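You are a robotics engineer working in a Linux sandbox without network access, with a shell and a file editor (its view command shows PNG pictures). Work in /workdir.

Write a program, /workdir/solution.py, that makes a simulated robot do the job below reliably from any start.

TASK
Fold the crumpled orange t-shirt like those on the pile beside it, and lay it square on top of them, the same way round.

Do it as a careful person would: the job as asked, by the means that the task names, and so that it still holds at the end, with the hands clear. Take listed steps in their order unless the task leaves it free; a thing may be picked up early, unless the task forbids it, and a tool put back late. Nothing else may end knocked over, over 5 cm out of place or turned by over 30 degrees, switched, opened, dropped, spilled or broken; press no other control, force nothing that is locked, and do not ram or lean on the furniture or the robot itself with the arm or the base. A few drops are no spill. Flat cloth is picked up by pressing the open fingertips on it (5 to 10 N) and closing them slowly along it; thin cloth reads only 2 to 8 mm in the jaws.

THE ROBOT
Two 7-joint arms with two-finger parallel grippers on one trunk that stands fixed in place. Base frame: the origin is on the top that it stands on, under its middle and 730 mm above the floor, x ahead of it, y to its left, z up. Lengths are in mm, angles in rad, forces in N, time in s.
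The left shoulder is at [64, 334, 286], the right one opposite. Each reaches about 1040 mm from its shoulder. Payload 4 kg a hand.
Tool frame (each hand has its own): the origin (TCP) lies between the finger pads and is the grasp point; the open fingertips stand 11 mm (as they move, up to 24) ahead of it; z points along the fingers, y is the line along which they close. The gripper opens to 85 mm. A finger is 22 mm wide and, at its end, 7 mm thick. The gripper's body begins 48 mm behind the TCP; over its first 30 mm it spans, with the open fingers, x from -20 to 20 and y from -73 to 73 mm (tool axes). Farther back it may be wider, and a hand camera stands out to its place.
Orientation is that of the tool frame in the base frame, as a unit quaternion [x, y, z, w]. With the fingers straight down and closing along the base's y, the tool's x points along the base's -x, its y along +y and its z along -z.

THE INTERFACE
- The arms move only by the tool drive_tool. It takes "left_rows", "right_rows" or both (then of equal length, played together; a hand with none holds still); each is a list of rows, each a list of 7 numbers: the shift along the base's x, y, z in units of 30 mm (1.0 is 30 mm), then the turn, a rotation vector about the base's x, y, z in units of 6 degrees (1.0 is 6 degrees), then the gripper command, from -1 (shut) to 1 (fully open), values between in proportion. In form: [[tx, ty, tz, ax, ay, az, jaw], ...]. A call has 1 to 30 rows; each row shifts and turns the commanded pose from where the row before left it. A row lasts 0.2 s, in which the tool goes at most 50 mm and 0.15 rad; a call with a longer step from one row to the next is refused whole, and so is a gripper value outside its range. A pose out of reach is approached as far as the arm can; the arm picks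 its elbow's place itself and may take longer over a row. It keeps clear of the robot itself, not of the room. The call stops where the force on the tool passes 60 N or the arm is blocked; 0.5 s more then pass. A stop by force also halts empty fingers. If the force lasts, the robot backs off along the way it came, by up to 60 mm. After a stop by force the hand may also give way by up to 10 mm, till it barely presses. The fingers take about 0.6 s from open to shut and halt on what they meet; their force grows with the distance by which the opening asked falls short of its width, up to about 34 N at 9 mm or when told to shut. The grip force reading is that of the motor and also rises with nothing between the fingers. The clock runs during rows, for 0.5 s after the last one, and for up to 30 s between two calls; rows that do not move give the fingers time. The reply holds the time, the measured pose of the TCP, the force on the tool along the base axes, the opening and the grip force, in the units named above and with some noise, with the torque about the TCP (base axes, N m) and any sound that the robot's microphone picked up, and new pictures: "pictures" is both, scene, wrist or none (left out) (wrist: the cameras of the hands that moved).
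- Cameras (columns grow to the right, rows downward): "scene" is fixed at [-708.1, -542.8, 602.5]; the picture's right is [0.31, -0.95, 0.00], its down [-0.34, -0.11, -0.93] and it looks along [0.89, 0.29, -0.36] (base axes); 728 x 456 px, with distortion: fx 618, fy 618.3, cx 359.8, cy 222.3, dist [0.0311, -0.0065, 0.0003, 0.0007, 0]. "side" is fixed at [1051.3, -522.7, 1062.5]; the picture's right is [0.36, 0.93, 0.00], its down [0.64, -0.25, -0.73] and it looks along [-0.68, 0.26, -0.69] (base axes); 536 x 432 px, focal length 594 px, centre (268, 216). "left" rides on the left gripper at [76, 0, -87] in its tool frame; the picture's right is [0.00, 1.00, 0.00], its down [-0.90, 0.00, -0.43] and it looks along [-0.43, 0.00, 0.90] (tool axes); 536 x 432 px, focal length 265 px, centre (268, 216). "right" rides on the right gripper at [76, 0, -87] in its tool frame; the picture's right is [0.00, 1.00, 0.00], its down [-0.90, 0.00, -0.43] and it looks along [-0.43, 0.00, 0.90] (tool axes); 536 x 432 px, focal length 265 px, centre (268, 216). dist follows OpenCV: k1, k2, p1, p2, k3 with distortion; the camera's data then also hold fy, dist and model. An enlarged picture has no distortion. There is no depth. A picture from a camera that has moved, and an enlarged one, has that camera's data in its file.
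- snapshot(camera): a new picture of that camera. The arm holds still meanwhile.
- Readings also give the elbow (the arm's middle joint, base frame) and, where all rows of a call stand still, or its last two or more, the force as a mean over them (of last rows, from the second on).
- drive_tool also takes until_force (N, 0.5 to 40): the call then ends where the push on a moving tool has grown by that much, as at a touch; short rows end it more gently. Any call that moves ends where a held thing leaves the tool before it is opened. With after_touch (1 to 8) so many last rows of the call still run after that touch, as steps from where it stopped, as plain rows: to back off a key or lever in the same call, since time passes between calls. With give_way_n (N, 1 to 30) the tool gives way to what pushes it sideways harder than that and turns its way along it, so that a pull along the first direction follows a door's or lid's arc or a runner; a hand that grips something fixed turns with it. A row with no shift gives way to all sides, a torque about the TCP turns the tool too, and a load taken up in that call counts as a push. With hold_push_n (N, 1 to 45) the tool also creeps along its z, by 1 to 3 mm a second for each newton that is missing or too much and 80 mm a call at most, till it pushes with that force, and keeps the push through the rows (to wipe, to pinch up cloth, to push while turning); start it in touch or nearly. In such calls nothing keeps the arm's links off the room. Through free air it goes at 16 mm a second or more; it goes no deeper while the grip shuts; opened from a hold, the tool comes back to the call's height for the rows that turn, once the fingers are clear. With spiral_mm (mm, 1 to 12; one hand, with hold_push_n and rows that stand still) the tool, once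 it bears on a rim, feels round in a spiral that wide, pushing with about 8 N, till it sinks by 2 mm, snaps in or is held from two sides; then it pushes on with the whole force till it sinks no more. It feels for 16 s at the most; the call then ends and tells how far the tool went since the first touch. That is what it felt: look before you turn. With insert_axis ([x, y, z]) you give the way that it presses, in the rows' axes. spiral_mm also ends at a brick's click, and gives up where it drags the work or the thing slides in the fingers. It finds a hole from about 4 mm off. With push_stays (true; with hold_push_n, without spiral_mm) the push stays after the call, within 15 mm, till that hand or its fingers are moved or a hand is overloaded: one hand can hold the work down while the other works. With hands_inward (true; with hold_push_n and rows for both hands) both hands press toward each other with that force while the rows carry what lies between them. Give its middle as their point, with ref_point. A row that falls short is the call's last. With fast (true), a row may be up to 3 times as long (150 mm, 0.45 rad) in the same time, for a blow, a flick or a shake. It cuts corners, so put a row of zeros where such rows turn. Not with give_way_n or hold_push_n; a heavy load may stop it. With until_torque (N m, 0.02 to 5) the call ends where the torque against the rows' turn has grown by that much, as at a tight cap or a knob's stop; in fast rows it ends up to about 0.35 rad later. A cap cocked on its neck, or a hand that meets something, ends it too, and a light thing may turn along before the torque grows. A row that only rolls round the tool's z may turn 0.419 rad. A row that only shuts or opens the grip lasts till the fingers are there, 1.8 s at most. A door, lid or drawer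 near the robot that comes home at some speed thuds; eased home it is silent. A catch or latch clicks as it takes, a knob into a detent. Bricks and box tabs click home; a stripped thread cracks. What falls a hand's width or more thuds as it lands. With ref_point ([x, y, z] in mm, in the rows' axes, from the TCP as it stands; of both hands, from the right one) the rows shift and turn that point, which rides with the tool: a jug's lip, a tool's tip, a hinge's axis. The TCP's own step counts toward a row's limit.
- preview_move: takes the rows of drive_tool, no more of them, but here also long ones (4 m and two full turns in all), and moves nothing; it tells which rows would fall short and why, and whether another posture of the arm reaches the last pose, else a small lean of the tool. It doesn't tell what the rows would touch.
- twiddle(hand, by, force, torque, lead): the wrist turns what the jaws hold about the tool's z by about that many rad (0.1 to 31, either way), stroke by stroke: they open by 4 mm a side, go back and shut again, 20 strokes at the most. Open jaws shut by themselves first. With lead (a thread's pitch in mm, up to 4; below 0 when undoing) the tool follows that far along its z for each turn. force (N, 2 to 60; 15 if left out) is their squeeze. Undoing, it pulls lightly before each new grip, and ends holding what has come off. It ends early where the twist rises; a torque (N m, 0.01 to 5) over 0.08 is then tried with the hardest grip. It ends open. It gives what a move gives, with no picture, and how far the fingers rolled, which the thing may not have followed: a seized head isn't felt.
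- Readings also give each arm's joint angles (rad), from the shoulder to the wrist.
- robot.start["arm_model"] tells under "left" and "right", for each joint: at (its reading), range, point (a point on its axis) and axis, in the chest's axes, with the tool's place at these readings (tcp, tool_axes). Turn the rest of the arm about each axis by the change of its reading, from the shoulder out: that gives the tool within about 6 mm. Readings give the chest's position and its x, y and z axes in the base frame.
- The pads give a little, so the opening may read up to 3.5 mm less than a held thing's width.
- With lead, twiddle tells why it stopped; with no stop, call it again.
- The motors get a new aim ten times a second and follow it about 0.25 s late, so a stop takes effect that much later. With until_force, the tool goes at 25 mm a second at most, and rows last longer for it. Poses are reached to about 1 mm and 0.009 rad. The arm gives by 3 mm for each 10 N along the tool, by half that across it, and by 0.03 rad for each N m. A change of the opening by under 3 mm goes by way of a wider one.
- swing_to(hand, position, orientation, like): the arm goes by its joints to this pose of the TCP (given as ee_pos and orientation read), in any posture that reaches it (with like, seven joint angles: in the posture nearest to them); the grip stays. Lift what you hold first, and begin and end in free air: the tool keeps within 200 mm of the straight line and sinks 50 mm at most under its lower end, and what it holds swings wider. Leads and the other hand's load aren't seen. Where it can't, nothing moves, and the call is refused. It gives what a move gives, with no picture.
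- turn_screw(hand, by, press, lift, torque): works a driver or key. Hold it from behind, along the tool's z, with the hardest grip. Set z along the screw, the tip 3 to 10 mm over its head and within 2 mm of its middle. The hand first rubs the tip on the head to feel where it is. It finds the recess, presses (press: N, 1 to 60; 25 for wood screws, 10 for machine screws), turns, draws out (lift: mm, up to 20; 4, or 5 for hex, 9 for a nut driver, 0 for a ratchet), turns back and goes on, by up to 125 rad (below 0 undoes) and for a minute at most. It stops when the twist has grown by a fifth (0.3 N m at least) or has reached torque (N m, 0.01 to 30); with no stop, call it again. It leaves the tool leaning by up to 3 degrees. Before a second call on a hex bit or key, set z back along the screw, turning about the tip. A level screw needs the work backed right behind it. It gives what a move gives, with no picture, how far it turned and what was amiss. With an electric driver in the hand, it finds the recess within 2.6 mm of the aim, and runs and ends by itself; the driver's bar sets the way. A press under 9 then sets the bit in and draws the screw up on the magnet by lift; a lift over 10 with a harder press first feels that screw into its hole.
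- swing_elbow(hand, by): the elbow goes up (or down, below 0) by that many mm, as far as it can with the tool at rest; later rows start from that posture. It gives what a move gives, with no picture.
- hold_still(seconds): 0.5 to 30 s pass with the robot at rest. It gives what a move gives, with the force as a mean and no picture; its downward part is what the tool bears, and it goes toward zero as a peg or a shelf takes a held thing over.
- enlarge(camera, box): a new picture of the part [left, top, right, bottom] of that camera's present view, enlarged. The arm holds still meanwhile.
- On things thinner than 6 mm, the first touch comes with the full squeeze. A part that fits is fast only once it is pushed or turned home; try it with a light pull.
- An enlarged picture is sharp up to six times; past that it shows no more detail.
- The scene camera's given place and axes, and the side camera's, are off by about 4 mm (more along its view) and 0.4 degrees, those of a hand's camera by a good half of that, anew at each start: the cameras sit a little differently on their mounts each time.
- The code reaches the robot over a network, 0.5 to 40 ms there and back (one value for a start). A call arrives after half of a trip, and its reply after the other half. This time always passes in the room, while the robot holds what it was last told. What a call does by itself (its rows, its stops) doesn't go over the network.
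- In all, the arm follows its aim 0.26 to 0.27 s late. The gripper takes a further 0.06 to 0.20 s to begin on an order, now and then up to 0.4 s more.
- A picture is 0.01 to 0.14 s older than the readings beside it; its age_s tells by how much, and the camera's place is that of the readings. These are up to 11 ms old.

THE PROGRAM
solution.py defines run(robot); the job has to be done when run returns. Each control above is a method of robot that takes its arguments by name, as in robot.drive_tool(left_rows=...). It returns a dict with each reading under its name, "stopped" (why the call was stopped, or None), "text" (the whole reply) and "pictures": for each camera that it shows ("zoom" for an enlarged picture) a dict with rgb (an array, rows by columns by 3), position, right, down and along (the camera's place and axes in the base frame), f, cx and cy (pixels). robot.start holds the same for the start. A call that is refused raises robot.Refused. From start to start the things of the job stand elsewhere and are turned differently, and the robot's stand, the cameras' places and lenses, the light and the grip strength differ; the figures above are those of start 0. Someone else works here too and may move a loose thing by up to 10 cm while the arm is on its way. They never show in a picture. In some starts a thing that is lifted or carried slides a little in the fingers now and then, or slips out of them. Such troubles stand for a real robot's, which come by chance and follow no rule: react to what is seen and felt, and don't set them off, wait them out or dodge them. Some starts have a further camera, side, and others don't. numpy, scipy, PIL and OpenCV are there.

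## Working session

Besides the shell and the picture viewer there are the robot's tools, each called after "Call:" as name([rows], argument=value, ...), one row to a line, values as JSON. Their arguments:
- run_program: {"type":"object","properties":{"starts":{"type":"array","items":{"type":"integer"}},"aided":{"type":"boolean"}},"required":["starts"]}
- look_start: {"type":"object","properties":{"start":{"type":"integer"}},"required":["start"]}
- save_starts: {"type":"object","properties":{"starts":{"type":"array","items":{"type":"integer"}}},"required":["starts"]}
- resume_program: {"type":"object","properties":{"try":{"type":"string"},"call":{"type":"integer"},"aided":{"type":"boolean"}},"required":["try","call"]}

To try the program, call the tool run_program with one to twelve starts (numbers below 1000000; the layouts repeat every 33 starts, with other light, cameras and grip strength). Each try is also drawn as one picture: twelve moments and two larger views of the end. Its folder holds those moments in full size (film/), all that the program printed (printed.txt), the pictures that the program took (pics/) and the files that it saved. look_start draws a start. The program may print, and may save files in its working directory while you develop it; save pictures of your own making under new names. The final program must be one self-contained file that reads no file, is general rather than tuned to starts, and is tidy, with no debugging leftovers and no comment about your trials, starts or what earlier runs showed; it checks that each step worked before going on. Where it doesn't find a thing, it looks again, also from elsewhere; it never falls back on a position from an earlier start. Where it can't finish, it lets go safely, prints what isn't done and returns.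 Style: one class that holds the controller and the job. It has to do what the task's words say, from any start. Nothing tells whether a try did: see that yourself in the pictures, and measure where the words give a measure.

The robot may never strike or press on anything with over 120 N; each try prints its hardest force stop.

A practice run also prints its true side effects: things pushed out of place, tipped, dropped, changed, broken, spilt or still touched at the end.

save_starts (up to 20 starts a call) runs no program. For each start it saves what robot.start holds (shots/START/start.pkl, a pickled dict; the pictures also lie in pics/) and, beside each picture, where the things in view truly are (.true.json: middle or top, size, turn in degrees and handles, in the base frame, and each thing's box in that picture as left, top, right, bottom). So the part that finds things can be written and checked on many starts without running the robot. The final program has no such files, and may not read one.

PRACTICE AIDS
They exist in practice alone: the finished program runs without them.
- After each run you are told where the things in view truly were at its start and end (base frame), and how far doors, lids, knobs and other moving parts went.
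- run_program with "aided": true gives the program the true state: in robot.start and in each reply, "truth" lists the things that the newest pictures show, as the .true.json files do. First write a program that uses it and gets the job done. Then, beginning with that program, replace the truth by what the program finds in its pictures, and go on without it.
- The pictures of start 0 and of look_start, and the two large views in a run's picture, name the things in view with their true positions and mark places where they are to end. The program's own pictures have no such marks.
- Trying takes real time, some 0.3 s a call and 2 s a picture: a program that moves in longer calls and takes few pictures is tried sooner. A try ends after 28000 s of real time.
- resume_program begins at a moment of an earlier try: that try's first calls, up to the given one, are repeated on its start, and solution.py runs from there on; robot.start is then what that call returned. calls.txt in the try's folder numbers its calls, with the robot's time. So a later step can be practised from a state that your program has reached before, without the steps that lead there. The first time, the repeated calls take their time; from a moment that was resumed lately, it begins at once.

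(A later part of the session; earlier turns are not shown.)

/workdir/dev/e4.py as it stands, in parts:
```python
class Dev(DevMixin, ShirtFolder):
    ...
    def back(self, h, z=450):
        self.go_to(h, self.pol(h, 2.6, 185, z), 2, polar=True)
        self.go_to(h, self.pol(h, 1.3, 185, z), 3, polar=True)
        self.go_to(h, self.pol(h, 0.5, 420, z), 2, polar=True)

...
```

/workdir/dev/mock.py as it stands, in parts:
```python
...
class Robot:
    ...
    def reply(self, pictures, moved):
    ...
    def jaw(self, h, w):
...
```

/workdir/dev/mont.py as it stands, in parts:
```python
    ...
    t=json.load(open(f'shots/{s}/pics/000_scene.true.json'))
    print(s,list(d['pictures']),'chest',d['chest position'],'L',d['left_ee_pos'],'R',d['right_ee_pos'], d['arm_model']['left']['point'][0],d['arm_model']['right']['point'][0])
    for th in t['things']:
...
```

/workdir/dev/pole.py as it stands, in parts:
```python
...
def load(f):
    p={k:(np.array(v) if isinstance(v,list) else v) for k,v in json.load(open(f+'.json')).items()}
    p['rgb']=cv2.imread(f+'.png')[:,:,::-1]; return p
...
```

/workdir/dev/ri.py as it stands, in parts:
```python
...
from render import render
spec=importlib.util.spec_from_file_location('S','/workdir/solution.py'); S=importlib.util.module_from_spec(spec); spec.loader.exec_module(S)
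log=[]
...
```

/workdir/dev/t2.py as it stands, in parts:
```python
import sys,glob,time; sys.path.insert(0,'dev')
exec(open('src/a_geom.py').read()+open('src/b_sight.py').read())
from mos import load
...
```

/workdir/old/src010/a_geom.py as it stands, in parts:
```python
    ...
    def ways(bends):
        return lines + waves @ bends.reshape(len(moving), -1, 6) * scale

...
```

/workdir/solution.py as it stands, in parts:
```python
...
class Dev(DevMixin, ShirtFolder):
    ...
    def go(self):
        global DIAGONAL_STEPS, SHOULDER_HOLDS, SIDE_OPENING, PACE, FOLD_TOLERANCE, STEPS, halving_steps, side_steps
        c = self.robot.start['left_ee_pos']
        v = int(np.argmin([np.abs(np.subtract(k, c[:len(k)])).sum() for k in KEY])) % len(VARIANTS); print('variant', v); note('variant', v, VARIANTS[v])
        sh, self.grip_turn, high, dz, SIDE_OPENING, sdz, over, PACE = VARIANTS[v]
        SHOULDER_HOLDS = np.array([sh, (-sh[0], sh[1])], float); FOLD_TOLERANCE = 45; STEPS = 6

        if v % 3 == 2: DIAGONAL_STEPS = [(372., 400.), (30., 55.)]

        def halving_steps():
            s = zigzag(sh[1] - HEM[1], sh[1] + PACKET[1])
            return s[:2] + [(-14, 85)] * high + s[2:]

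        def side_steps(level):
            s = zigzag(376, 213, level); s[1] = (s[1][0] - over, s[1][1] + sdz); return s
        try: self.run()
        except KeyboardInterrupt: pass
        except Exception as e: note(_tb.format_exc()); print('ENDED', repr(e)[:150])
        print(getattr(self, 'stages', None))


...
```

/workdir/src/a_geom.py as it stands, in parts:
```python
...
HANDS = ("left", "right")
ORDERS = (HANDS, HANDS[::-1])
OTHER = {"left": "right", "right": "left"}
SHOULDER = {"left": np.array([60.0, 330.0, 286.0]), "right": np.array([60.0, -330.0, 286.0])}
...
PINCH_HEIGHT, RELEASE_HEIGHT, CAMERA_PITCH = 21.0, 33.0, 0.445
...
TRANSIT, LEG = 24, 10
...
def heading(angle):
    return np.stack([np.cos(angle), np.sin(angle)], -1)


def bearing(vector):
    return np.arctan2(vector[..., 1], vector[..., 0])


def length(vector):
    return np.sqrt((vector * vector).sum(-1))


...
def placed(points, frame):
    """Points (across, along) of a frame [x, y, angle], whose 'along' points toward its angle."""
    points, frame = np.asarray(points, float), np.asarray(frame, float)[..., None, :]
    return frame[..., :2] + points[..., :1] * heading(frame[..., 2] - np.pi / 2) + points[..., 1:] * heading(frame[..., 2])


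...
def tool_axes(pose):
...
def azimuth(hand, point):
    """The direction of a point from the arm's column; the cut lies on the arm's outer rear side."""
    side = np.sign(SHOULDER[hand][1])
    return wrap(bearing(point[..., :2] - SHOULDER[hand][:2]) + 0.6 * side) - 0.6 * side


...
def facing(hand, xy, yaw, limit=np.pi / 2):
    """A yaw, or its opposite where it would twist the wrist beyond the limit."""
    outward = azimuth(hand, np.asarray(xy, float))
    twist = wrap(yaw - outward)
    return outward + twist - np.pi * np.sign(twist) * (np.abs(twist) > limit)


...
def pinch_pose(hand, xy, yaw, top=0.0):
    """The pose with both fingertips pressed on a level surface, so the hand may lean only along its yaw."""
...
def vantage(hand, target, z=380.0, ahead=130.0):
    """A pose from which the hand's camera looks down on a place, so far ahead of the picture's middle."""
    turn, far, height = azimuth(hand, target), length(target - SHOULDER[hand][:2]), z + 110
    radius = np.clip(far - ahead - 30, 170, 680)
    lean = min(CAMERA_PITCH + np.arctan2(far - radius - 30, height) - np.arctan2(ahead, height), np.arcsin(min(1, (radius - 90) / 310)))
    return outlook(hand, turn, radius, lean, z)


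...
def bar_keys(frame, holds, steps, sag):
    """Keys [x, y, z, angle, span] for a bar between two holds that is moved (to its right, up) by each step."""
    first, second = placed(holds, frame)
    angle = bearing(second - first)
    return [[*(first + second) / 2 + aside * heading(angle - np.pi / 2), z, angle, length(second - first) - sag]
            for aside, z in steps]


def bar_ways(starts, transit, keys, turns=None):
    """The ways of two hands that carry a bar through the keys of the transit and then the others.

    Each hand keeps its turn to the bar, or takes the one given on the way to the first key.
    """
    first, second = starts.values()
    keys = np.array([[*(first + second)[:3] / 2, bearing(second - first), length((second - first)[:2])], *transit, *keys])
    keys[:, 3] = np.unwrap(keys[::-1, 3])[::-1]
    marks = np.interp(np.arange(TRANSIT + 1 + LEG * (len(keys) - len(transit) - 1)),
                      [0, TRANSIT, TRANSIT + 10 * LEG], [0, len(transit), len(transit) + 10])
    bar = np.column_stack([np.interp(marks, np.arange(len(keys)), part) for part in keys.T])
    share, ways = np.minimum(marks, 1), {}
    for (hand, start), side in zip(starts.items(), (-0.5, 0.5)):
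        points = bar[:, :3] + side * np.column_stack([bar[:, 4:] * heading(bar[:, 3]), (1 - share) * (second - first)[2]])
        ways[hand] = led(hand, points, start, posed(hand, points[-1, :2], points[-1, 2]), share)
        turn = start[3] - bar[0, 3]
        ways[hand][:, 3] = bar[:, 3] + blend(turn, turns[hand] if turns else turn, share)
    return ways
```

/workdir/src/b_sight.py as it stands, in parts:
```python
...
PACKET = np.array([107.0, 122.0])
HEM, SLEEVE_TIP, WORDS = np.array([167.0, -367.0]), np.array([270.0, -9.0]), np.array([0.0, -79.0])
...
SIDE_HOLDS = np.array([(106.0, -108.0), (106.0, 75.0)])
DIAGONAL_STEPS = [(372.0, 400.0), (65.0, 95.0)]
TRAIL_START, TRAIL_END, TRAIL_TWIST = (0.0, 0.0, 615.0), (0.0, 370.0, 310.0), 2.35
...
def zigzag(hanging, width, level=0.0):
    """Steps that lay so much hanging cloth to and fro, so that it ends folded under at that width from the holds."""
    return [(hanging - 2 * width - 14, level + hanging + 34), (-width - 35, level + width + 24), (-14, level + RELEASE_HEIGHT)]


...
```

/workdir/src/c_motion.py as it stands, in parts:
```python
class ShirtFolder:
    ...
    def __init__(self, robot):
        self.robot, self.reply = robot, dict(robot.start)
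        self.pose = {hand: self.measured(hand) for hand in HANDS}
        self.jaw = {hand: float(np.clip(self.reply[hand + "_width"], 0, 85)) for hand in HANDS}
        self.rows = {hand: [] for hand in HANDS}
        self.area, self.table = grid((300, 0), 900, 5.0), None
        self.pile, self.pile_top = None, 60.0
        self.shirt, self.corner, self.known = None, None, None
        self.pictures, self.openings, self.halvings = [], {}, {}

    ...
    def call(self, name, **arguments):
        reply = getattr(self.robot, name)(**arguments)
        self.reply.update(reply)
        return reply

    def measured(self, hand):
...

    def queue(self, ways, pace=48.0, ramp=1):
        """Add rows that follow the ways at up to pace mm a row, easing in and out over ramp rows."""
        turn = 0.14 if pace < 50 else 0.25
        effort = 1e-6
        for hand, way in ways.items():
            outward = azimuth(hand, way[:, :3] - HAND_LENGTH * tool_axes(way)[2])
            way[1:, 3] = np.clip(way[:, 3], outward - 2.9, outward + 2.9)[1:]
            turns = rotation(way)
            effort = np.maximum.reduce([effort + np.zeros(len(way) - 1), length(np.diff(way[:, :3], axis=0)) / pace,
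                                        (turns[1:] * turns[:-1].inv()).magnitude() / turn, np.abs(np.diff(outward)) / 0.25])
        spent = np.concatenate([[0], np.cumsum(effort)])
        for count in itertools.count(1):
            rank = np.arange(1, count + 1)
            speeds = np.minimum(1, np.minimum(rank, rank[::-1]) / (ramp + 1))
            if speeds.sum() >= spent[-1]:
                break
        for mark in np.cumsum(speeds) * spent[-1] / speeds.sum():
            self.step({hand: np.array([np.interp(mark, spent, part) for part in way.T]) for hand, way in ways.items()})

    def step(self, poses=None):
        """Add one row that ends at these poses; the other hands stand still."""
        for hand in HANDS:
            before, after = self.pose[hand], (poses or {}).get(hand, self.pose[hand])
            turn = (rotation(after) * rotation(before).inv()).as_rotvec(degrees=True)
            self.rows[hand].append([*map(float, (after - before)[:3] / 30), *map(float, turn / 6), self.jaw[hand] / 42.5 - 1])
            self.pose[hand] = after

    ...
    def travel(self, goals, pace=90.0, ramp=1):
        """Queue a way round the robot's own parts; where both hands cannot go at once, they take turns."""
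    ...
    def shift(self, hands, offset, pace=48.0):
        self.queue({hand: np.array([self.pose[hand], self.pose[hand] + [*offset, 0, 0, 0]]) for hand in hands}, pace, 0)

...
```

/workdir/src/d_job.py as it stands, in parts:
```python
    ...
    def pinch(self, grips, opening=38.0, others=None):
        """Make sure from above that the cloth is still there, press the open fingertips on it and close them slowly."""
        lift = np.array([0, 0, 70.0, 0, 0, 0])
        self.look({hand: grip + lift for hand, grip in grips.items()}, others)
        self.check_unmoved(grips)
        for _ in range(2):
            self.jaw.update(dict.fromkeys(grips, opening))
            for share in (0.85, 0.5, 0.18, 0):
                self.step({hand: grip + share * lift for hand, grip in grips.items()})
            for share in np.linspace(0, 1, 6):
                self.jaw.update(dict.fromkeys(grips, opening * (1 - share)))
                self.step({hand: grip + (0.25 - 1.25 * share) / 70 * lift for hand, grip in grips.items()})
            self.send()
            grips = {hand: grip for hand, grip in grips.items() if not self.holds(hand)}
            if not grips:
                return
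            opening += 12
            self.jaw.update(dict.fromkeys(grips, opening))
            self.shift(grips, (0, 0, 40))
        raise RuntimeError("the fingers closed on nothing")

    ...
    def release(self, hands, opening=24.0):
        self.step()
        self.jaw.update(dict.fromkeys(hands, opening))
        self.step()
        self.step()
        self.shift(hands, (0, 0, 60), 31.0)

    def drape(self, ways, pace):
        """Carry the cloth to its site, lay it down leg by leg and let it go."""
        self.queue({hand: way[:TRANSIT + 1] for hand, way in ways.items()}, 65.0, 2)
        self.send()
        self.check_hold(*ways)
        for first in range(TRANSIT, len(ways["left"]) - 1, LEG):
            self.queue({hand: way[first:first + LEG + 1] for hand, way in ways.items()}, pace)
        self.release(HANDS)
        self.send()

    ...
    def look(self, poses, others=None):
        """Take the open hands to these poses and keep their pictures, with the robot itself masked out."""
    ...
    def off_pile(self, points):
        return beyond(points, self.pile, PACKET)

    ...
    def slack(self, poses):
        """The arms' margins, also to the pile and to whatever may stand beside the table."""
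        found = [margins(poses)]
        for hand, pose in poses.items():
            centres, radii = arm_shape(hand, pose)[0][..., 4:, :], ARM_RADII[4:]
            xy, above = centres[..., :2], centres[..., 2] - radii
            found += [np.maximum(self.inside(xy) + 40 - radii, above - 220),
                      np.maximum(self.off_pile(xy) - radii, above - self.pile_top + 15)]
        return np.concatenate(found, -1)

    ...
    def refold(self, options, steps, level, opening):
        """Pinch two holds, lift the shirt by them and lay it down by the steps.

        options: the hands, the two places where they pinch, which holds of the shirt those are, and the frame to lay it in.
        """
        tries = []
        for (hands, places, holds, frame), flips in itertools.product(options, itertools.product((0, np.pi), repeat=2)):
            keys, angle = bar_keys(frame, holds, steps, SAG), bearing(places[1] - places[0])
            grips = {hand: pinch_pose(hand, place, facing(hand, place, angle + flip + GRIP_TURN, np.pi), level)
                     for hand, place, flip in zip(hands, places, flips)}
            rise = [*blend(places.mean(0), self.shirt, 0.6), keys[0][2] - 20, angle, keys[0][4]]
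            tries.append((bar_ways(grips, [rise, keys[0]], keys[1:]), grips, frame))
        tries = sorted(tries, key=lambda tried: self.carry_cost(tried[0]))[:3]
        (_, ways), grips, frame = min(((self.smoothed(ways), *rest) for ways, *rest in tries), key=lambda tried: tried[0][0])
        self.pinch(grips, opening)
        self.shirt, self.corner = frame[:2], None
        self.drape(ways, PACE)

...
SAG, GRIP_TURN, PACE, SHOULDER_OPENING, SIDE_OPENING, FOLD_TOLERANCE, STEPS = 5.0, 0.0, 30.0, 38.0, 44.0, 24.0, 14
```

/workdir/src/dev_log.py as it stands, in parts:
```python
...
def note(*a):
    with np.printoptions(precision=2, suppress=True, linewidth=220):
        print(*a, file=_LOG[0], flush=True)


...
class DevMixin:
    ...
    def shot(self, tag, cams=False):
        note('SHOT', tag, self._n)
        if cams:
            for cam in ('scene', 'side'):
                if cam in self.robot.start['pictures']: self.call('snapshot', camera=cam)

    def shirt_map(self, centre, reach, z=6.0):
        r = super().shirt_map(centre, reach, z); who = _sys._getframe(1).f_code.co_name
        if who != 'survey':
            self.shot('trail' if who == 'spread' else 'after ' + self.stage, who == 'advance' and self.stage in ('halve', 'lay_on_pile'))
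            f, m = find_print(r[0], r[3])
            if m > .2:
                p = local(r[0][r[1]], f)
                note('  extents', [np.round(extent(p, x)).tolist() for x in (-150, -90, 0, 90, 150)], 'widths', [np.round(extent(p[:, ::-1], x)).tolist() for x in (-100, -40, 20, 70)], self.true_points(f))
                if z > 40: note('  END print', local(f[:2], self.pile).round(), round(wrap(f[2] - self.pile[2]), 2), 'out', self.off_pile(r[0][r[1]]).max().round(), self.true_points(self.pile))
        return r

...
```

View /workdir/dev/o.png

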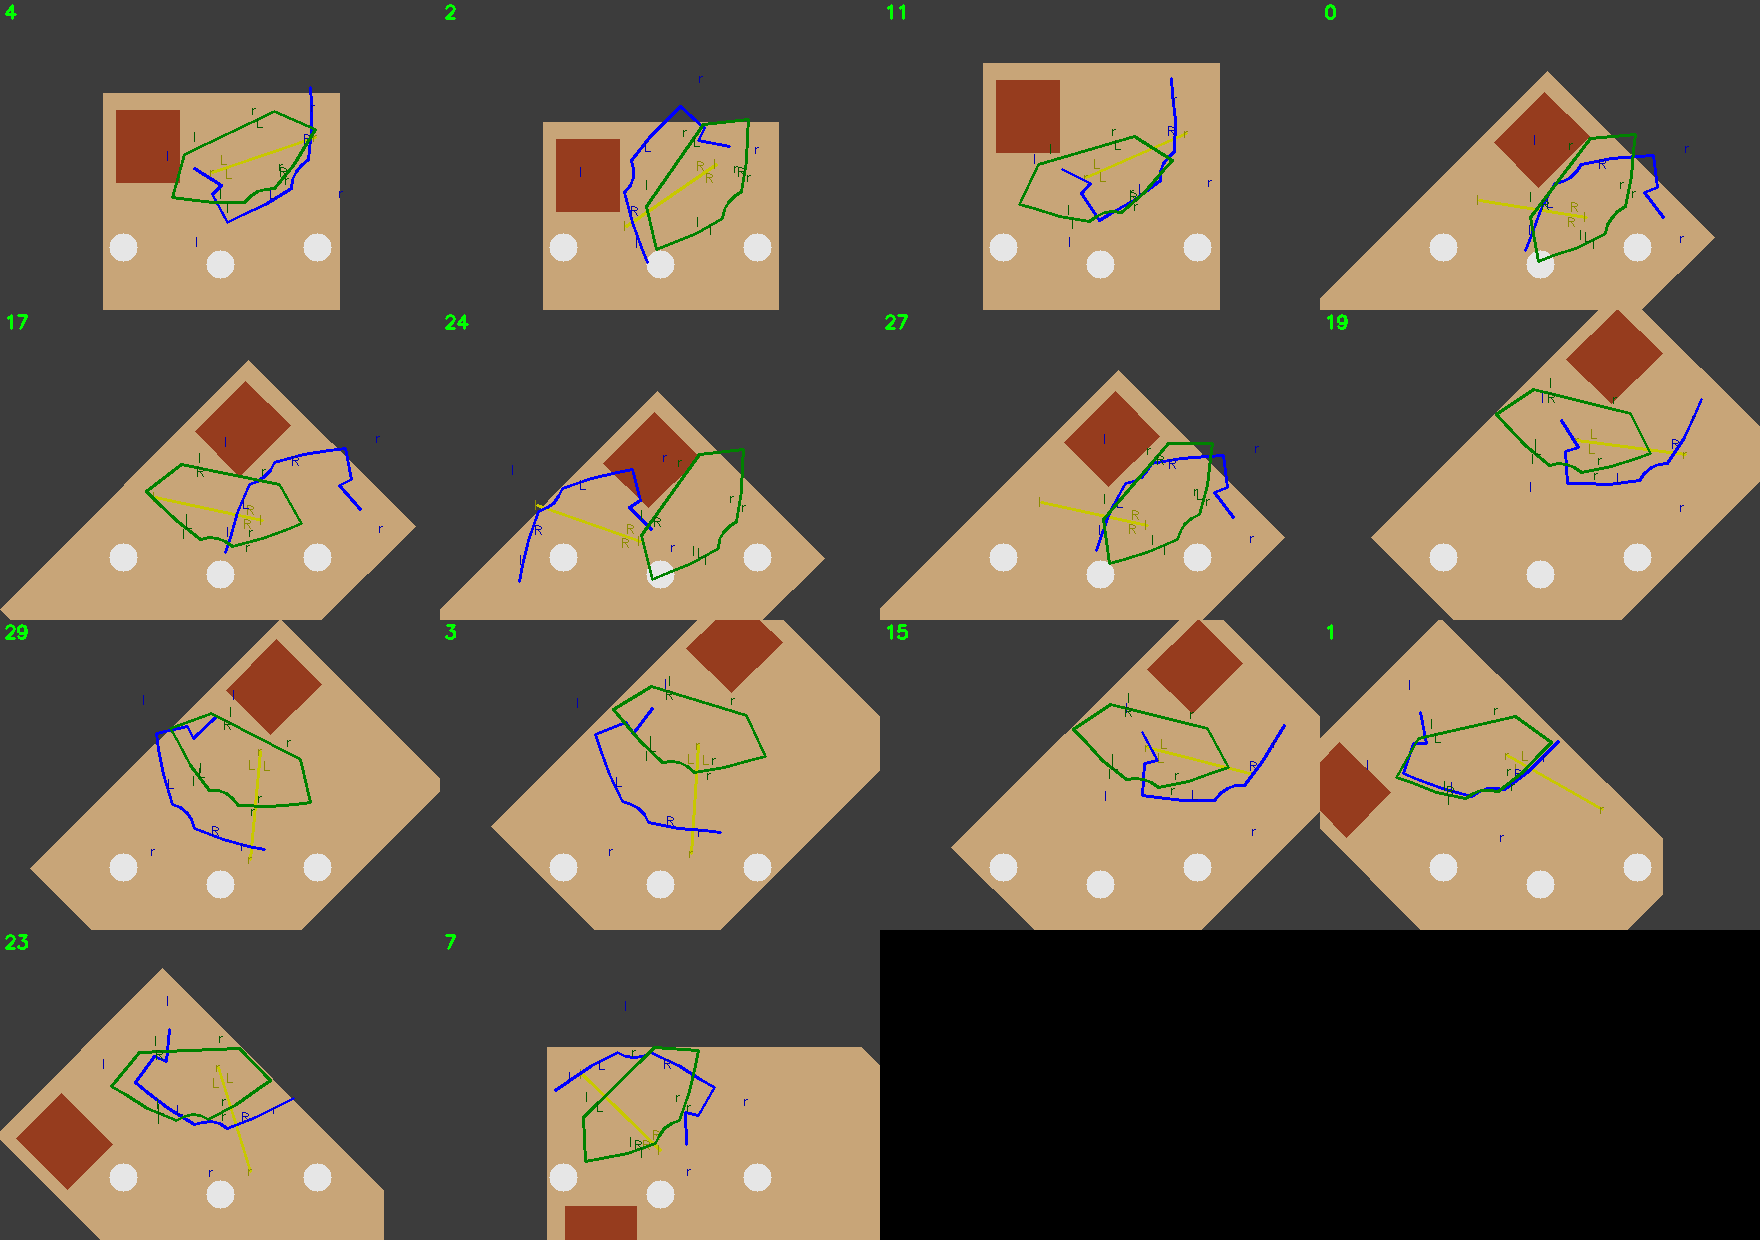

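```bash
cd /workdir && python3 - <<'EOF'
import re
def sub(path, a, b, n=1):
    s=open(path).read(); assert s.count(a)>=1, (path,a); s=s.replace(a,b) if n==0 else s.replace(a,b,n); open(path,'w').write(s)
A,B,C,D='src/a_geom.py','src/b_sight.py','src/c_motion.py','src/d_job.py'
sub(A,'''    """Keys [x, y, z, angle, span] for a bar between two holds that is moved (to its right, up) by each step."""
    first, second = placed(holds, frame)
    angle = bearing(second - first)
    return [[*(first + second) / 2 + aside * heading(angle - np.pi / 2), z, angle, length(second - first) - sag]
            for aside, z in steps]''','''    """Keys [x, y, z, angle, span, tilt] for a bar between two holds, from steps (to its right, up, tilt to its left)."""
    first, second = placed(holds, frame)
    angle = bearing(second - first)
    return [[*(first + second) / 2 + aside * heading(angle - np.pi / 2), z, angle, length(second - first) - sag, tilt]
            for aside, z, tilt in steps]''')
sub(A,'length((second - first)[:2])], *transit, *keys])','length((second - first)[:2]), 0], *transit, *keys])')
sub(A,'bar[:, 4:] * heading(bar[:, 3])','bar[:, 4:5] * heading(bar[:, 3])')
sub(A,'''        turn = start[3] - bar[0, 3]
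''','''        ways[hand][:, 4:] += bar[:, 5:] * heading(bar[:, 3] + np.pi / 2)
        turn = start[3] - bar[0, 3]
''')
sub(A,'DIAGONAL_STEPS = [(372.0, 400.0), (65.0, 95.0)]','DIAGONAL_STEPS = [(372.0, 400.0, 0.0), (65.0, 98.0, 0.0)]')
sub(A,'''    return [(hanging - 2 * width - 14, level + hanging + 34), (-width - 35, level + width + 24), (-14, level + RELEASE_HEIGHT)]''',
'''    return [(hanging - 2 * width - 14, level + hanging + 34, 0), (-width - 35, level + width + 24, 0), (-14, level + RELEASE_HEIGHT, 0)]''')
sub(A,'for aside, z in steps]','for aside, z, *_ in steps]')
sub(D,'keys[0][2] - 20, angle, keys[0][4]]','keys[0][2] - 20, angle, keys[0][4], 0]')
sub(D,'above - self.pile_top + 15)]','3 * (above - self.pile_top - 8))]')
sub(D,'''            self.send()
            grips = {hand''','''            self.send()
            if min(self.reply[hand + "_grasp_force"] for hand in grips) < 12:
                self.call("hold_still", seconds=0.5)
            grips = {hand''')
sub(D,'''        self.shift(hands, (0, 0, 60), 31.0)
''','''        back = {hand: [*-60 * tool_axes(self.pose[hand])[2], 0, 0, 0] for hand in hands}
        self.queue({hand: np.array([self.pose[hand], self.pose[hand] + back[hand]]) for hand in hands}, 31.0, 0)
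''')
sub(D,'''        self.queue({hand: way[:TRANSIT + 1] for''','''        for way in ways.values():
            floor = self.pile_top + RELEASE_HEIGHT - 3 * np.maximum(self.off_pile(way[1:, :2]) - 25, 0)
            way[1:, 2] = np.maximum(way[1:, 2], floor)
        self.queue({hand: way[:TRANSIT + 1] for''')
sub(D,'''                self.pose = {hand: self.measured(hand) for hand in HANDS}
        print''','''                self.take_bearings()
        print''')
sub(D,'''                self.rows = {hand: [] for hand in HANDS}
''','')
sub(C,'''        self.pose = {hand: self.measured(hand) for hand in HANDS}
        self.jaw = {hand: float(np.clip(self.reply[hand + "_width"], 0, 85)) for hand in HANDS}
        self.rows = {hand: [] for hand in HANDS}
''','''        self.pose, self.jaw, self.rows = {}, {}, {}
        self.take_bearings()
''')
sub(C,'''    def queue(self''','''    def take_bearings(self):
        """Drop the queued rows, and go on from where the hands and the fingers really are."""
        for hand in HANDS:
            width = min(float(self.reply[hand + "_width"]), 85.0)
            self.pose[hand], self.jaw[hand], self.rows[hand] = self.measured(hand), width * (width > 12), []

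    def queue(self''')
EOF
cat > dev/e9.py <<'EOF'


def _side(profile, tilt, end):
    return {0: [(-64, 410, 0), (-233, 247, 0), (end, 33, tilt)],
            1: [(-64, 410, 0), (-170, 262, 0), (-240, 243, 0), (-120, 90, tilt), (end, 36, tilt)],
            2: [(-64, 410, 0), (-233, 247, 0), (-130, 130, tilt), (-70, 50, tilt), (end, 36, tilt)],
            3: [(-64, 410, 0), (-270, 210, 0), (-140, 130, tilt), (-70, 50, tilt), (end, 36, tilt)]}[profile]
# shoulder hold, halving shortening, side opening, side across, profile, tilt, end, pat
VARIANTS = [((135, 60), 12, 34., 106, 0, 0.6, -5, 1),
            ((135, 60), 12, 34., 106, 1, 0.0, -10, 0),
            ((135, 60), 12, 34., 106, 1, 0.6, -5, 0),
            ((135, 60), 12, 34., 106, 2, 0.0, -10, 1),
            ((145, 55), 12, 34., 106, 2, 0.6, -5, 0),
            ((145, 55), 12, 34., 106, 3, 0.0, -10, 0),
            ((145, 55), 12, 44., 106, 3, 0.6, -5, 1),
            ((145, 55), 12, 44., 106, 2, 0.9, 0, 0),
            ((160, 47), 12, 34., 96, 2, 0.0, 0, 0),
            ((160, 47), 12, 34., 96, 1, 0.6, 5, 1),
            ((175, 38), 12, 28., 106, 2, 0.0, -10, 0),
            ((175, 38), 12, 28., 106, 2, 0.6, -5, 0)]
KEYS = @KEYS@


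class Dev(DevMixin, ShirtFolder):
    def halve(self, *a):
        globals()['GRIP_TURN'] = np.pi / 2
        try: DevMixin.halve(self, *a)
        finally: globals()['GRIP_TURN'] = 0.

    def send(self, **options):
        if _sys._getframe(1).f_code.co_name == 'drape' and not self.jaw['left']:
            super().send(pictures='wrist'); self.shot('hang ' + self.stage)
        else: super().send(**options)

    def views(self, tag):
        hand = min(HANDS, key=lambda hand: abs(length(self.pile[:2] - SHOULDER[hand][:2]) - 400))
        self.look({hand: vantage(hand, self.pile[:2], 380., 30.)}, {OTHER[hand]: self.aside(OTHER[hand])}); self.shot('end ' + tag)
        for name, d in (('s', -.9), ('t', .75)):
            a = azimuth(hand, self.pile[:2]) + d; at = self.pile[:2] - 190 * heading(a)
            try: self.look({hand: np.array([*at, 190., a, *1.1 * heading(a)])}); self.shot('obl ' + name + tag)
            except RuntimeError as e: note('noview', e); self.take_bearings()

    def lay_on_pile(self, *a):
        if 'lay_on_pile' in self.stages: raise KeyboardInterrupt
        DevMixin.lay_on_pile(self, *a)
        self.views('1')
        if self.pat:
            for side in (1, -1):
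                xy = placed([(side * 85, -95), (side * 85, 90)], self.pile); a = self.pile[2]
                opts = [{h: pinch_pose(h, p, facing(h, p, a + f, np.pi), self.pile_top + 8) for h, p, f in zip(hs, xy, fl)} for hs in ORDERS for fl in itertools.product((0, np.pi), repeat=2)]
                g = max(opts, key=clearance); up = np.array([0, 0, 80., 0, 0, 0]); self.jaw.update(left=20., right=20.)
                self.travel({h: p + up for h, p in g.items()})
                for s in (.6, .3, .1, 0, 0): self.step({h: p + s * up for h, p in g.items()})
                self.send(); self.shift(HANDS, (0, 0, 80)); self.send()
            self.views('2')

    def pick_up(self, *a):
        if 'halve' in getattr(self, 'stages', []): raise KeyboardInterrupt
        DevMixin.pick_up(self, *a)

    def go(self):
        global SHOULDER_HOLDS, SIDE_OPENING, SIDE_HOLDS, PACE, FOLD_TOLERANCE, STEPS, halving_steps, side_steps
        c = np.r_[self.robot.start['left_ee_pos'], self.robot.start['right_ee_pos']]
        v = int(np.argmin(np.abs(np.array(KEYS) - c).sum(1))) % len(VARIANTS); print('variant', v); note('variant', v, VARIANTS[v])
        sh, short, SIDE_OPENING, across, profile, tilt, end, self.pat = VARIANTS[v]
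        SHOULDER_HOLDS = np.array([sh, (-sh[0], sh[1])], float); FOLD_TOLERANCE = 45; STEPS = 6; SIDE_HOLDS[:, 0] = across

        def halving_steps():
            s = zigzag(sh[1] - HEM[1], sh[1] + PACKET[1] - short)
            return s[:2] + [(-10, 85, 0), (-10, 33, 0)]

        def side_steps(level):
            return [(a + (106 - across) * (z > 200), z + level - (106 - across) * (z > 200), t) for a, z, t in _side(profile, tilt, end)]
        try: self.run()
        except KeyboardInterrupt: pass
        except Exception as e: note(_tb.format_exc()); print('ENDED', repr(e)[:150])
        print(getattr(self, 'stages', None))


def run(robot):
    Dev(robot).go()
EOF
cat > mk.sh <<'EOF'
#!/bin/sh
# mk.sh eN [starts...]: the starts get variants 0, 1, ... in this order
cd /workdir; e=$1; shift
cat src/a_geom.py src/b_sight.py src/c_motion.py src/d_job.py src/dev_log.py dev/$e.py > solution.py
python3 - "$@" <<'PY'
import sys,pickle
keys=[[*map(float,(s:=pickle.load(open(f'shots/{n}/start.pkl','rb')))['left_ee_pos']),*map(float,s['right_ee_pos'])] for n in sys.argv[1:]]
t=open('solution.py').read(); open('solution.py','w').write(t.replace('@KEYS@',repr(keys)))
PY
EOF
./mk.sh e9 4 5 8 9 10 12 14 16 20 22 28 31; grep KEYS solution.py | head -1 | cut -c1-700; time python3 dev/ri.py 4 5 8 9 16 28 2>&1 | cut -c1-400
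```

```text
KEYS = [[356.9, 118.5, 359.0, 462.5, -343.5, 302.2], [456.1, 58.2, 367.2, 465.6, -280.5, 271.9], [452.5, 82.3, 262.0, 457.3, -293.6, 345.3], [537.9, 75.5, 294.4, 471.4, -270.4, 269.5], [441.3, 129.3, 298.8, 473.5, -266.7, 294.0], [455.3, 62.3, 367.0, 444.9, -312.5, 308.8], [441.1, 129.5, 301.1, 524.3, -369.8, 263.0], [451.4, 86.8, 274.7, 478.7, -257.6, 305.9], [441.9, 126.4, 322.2, 455.2, -297.0, 353.0], [455.7, 62.2, 367.0, 441.1, -317.3, 294.3], [452.7, 81.1, 329.3, 459.8, -289.8, 314.1], [366.3, 85.3, 341.8, 478.4, -258.2, 275.8]]
variant 0
ENDED ValueError('too many values to unpack (expected 2)')
None
start 4: t=23 awake=0 calls=7 wall=2 {(1, 23): -24, (2, 23): -23} []
variant 1
ENDED ValueError('too many values to unpack (expected 2)')
None
start 5: t=22 awake=0 calls=7 wall=2 {(1, 23): -10, (2, 23): -10} []
variant 2
ENDED ValueError('too many values to unpack (expected 2)')
None
start 8: t=22 awake=0 calls=7 wall=2 {(1, 23): -15, (2, 23): -14} []
variant 3
ENDED ValueError('too many values to unpack (expected 2)')
None
start 9: t=22 awake=0 calls=7 wall=2 {(1, 23): -7, (2, 23): -6} []
variant 7
ENDED ValueError('too many values to unpack (expected 2)')
None
start 16: t=22 awake=0 calls=7 wall=2 {} []
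variant 10
ENDED ValueError('too many values to unpack (expected 2)')
None
start 28: t=22 awake=0 calls=7 wall=2 {(1, 23): -13, (2, 23): -13} []Traceback (most recent call last):
  File "<stdin>", line 20, in <module>
  File "<stdin>", line 3, in sub
AssertionError: ('src/a_geom.py', 'DIAGONAL_STEPS = [(372.0, 400.0), (65.0, 95.0)]')

real	0m14.527s
user	0m12.309s
sys	0m0.820s
```

```bash
cd /workdir && cat > dev/ed.py <<'EOF'
import glob
def sub(a, b, files=None):
    """Replace a by b in the one source file that has it."""
    hits=[p for p in (files or sorted(glob.glob('/workdir/src/*.py'))) if a in open(p).read()]
    assert len(hits)==1, (hits,a)
    s=open(hits[0]).read(); assert s.count(a)==1,(s.count(a),a); open(hits[0],'w').write(s.replace(a,b))
EOF
python3 - <<'EOF'
import sys; sys.path.insert(0,'dev')
from ed import sub
sub('DIAGONAL_STEPS = [(372.0, 400.0), (65.0, 95.0)]','DIAGONAL_STEPS = [(372.0, 400.0, 0.0), (65.0, 98.0, 0.0)]')
sub('''    return [(hanging - 2 * width - 14, level + hanging + 34), (-width - 35, level + width + 24), (-14, level + RELEASE_HEIGHT)]''',
'''    return [(hanging - 2 * width - 14, level + hanging + 34, 0), (-width - 35, level + width + 24, 0), (-14, level + RELEASE_HEIGHT, 0)]''')
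sub('for aside, z in steps]','for aside, z, *_ in steps]')
sub('keys[0][2] - 20, angle, keys[0][4]]','keys[0][2] - 20, angle, keys[0][4], 0]')
sub('above - self.pile_top + 15)]','3 * (above - self.pile_top - 8))]')
sub('''            self.send()
            grips = {hand''','''            self.send()
            if min(self.reply[hand + "_grasp_force"] for hand in grips) < 12:
                self.call("hold_still", seconds=0.5)
            grips = {hand''')
sub('''        self.shift(hands, (0, 0, 60), 31.0)
''','''        back = {hand: [*-60 * tool_axes(self.pose[hand])[2], 0, 0, 0] for hand in hands}
        self.queue({hand: np.array([self.pose[hand], self.pose[hand] + back[hand]]) for hand in hands}, 31.0, 0)
''')
sub('''        self.queue({hand: way[:TRANSIT + 1] for''','''        for way in ways.values():
            floor = self.pile_top + RELEASE_HEIGHT - 3 * np.maximum(self.off_pile(way[1:, :2]) - 25, 0)
            way[1:, 2] = np.maximum(way[1:, 2], floor)
        self.queue({hand: way[:TRANSIT + 1] for''')
sub('''                self.rows = {hand: [] for hand in HANDS}
                self.pose = {hand: self.measured(hand) for hand in HANDS}
''','''                self.take_bearings()
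''')
sub('''        self.pose = {hand: self.measured(hand) for hand in HANDS}
        self.jaw = {hand: float(np.clip(self.reply[hand + "_width"], 0, 85)) for hand in HANDS}
        self.rows = {hand: [] for hand in HANDS}
''','''        self.pose, self.jaw, self.rows = {}, {}, {}
        self.take_bearings()
''')
sub('''    def queue(self''','''    def take_bearings(self):
        """Drop the queued rows, and go on from where the hands and the fingers really are."""
        for hand in HANDS:
            width = min(float(self.reply[hand + "_width"]), 85.0)
            self.pose[hand], self.jaw[hand], self.rows[hand] = self.measured(hand), width * (width > 12), []

    def queue(self''')
EOF
./mk.sh e9 4 5 8 9 10 12 14 16 20 22 28 31; time python3 dev/ri.py 4 5 8 9 16 28 2>&1 | cut -c1-400
```

```text
variant 0
['pick_up', 'spread', 'halve', 'lay_on_pile']
start 4: t=106 awake=80 calls=36 wall=12 {(1, 23): -24, (2, 23): -23} [(29, (31, 70), np.float64(0.02), 185), (27, (35, 70), np.float64(0.03), 225), (27, (40, 70), np.float64(0.66), 271)]
variant 1
['pick_up', 'spread', 'halve', 'lay_on_pile']
start 5: t=89 awake=63 calls=30 wall=11 {(1, 23): -10, (2, 23): -10} [(29, (31, 70), np.float64(0.02), 184), (27, (35, 70), np.float64(0.03), 225), (21, (0, 61), np.float64(0.61), 304)]
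variant 2
['pick_up', 'spread', 'halve', 'lay_on_pile']
start 8: t=87 awake=61 calls=30 wall=11 {(1, 23): -15, (2, 23): -14} [(29, (31, 70), np.float64(0.02), 185), (27, (35, 70), np.float64(0.03), 225), (27, (52, 70), np.float64(0.64), 271)]
variant 3
['pick_up', 'spread', 'halve', 'lay_on_pile']
start 9: t=107 awake=81 calls=36 wall=12 {(1, 23): -7, (2, 23): -6} [(32, (31, 70), np.float64(0.0), 179), (27, (35, 70), np.float64(0.03), 225), (21, (0, 61), np.float64(0.61), 304)]
variant 7
['pick_up', 'spread', 'halve', 'lay_on_pile']
start 16: t=87 awake=61 calls=30 wall=11 {} [(29, (31, 70), np.float64(0.02), 185), (26, (35, 70), np.float64(0.04), 225), (27, (43, 70), np.float64(0.94), 270)]
variant 10
['pick_up', 'spread', 'halve', 'lay_on_pile']
start 28: t=85 awake=59 calls=28 wall=12 {(1, 23): -13, (2, 23): -13} [(29, (31, 70), np.float64(0.02), 185), (18, (34, 70), np.float64(0.1), 224), (26, (46, 70), np.float64(0.5), 259)]
real	1m9.495s
user	1m6.652s
sys	0m1.067s
```

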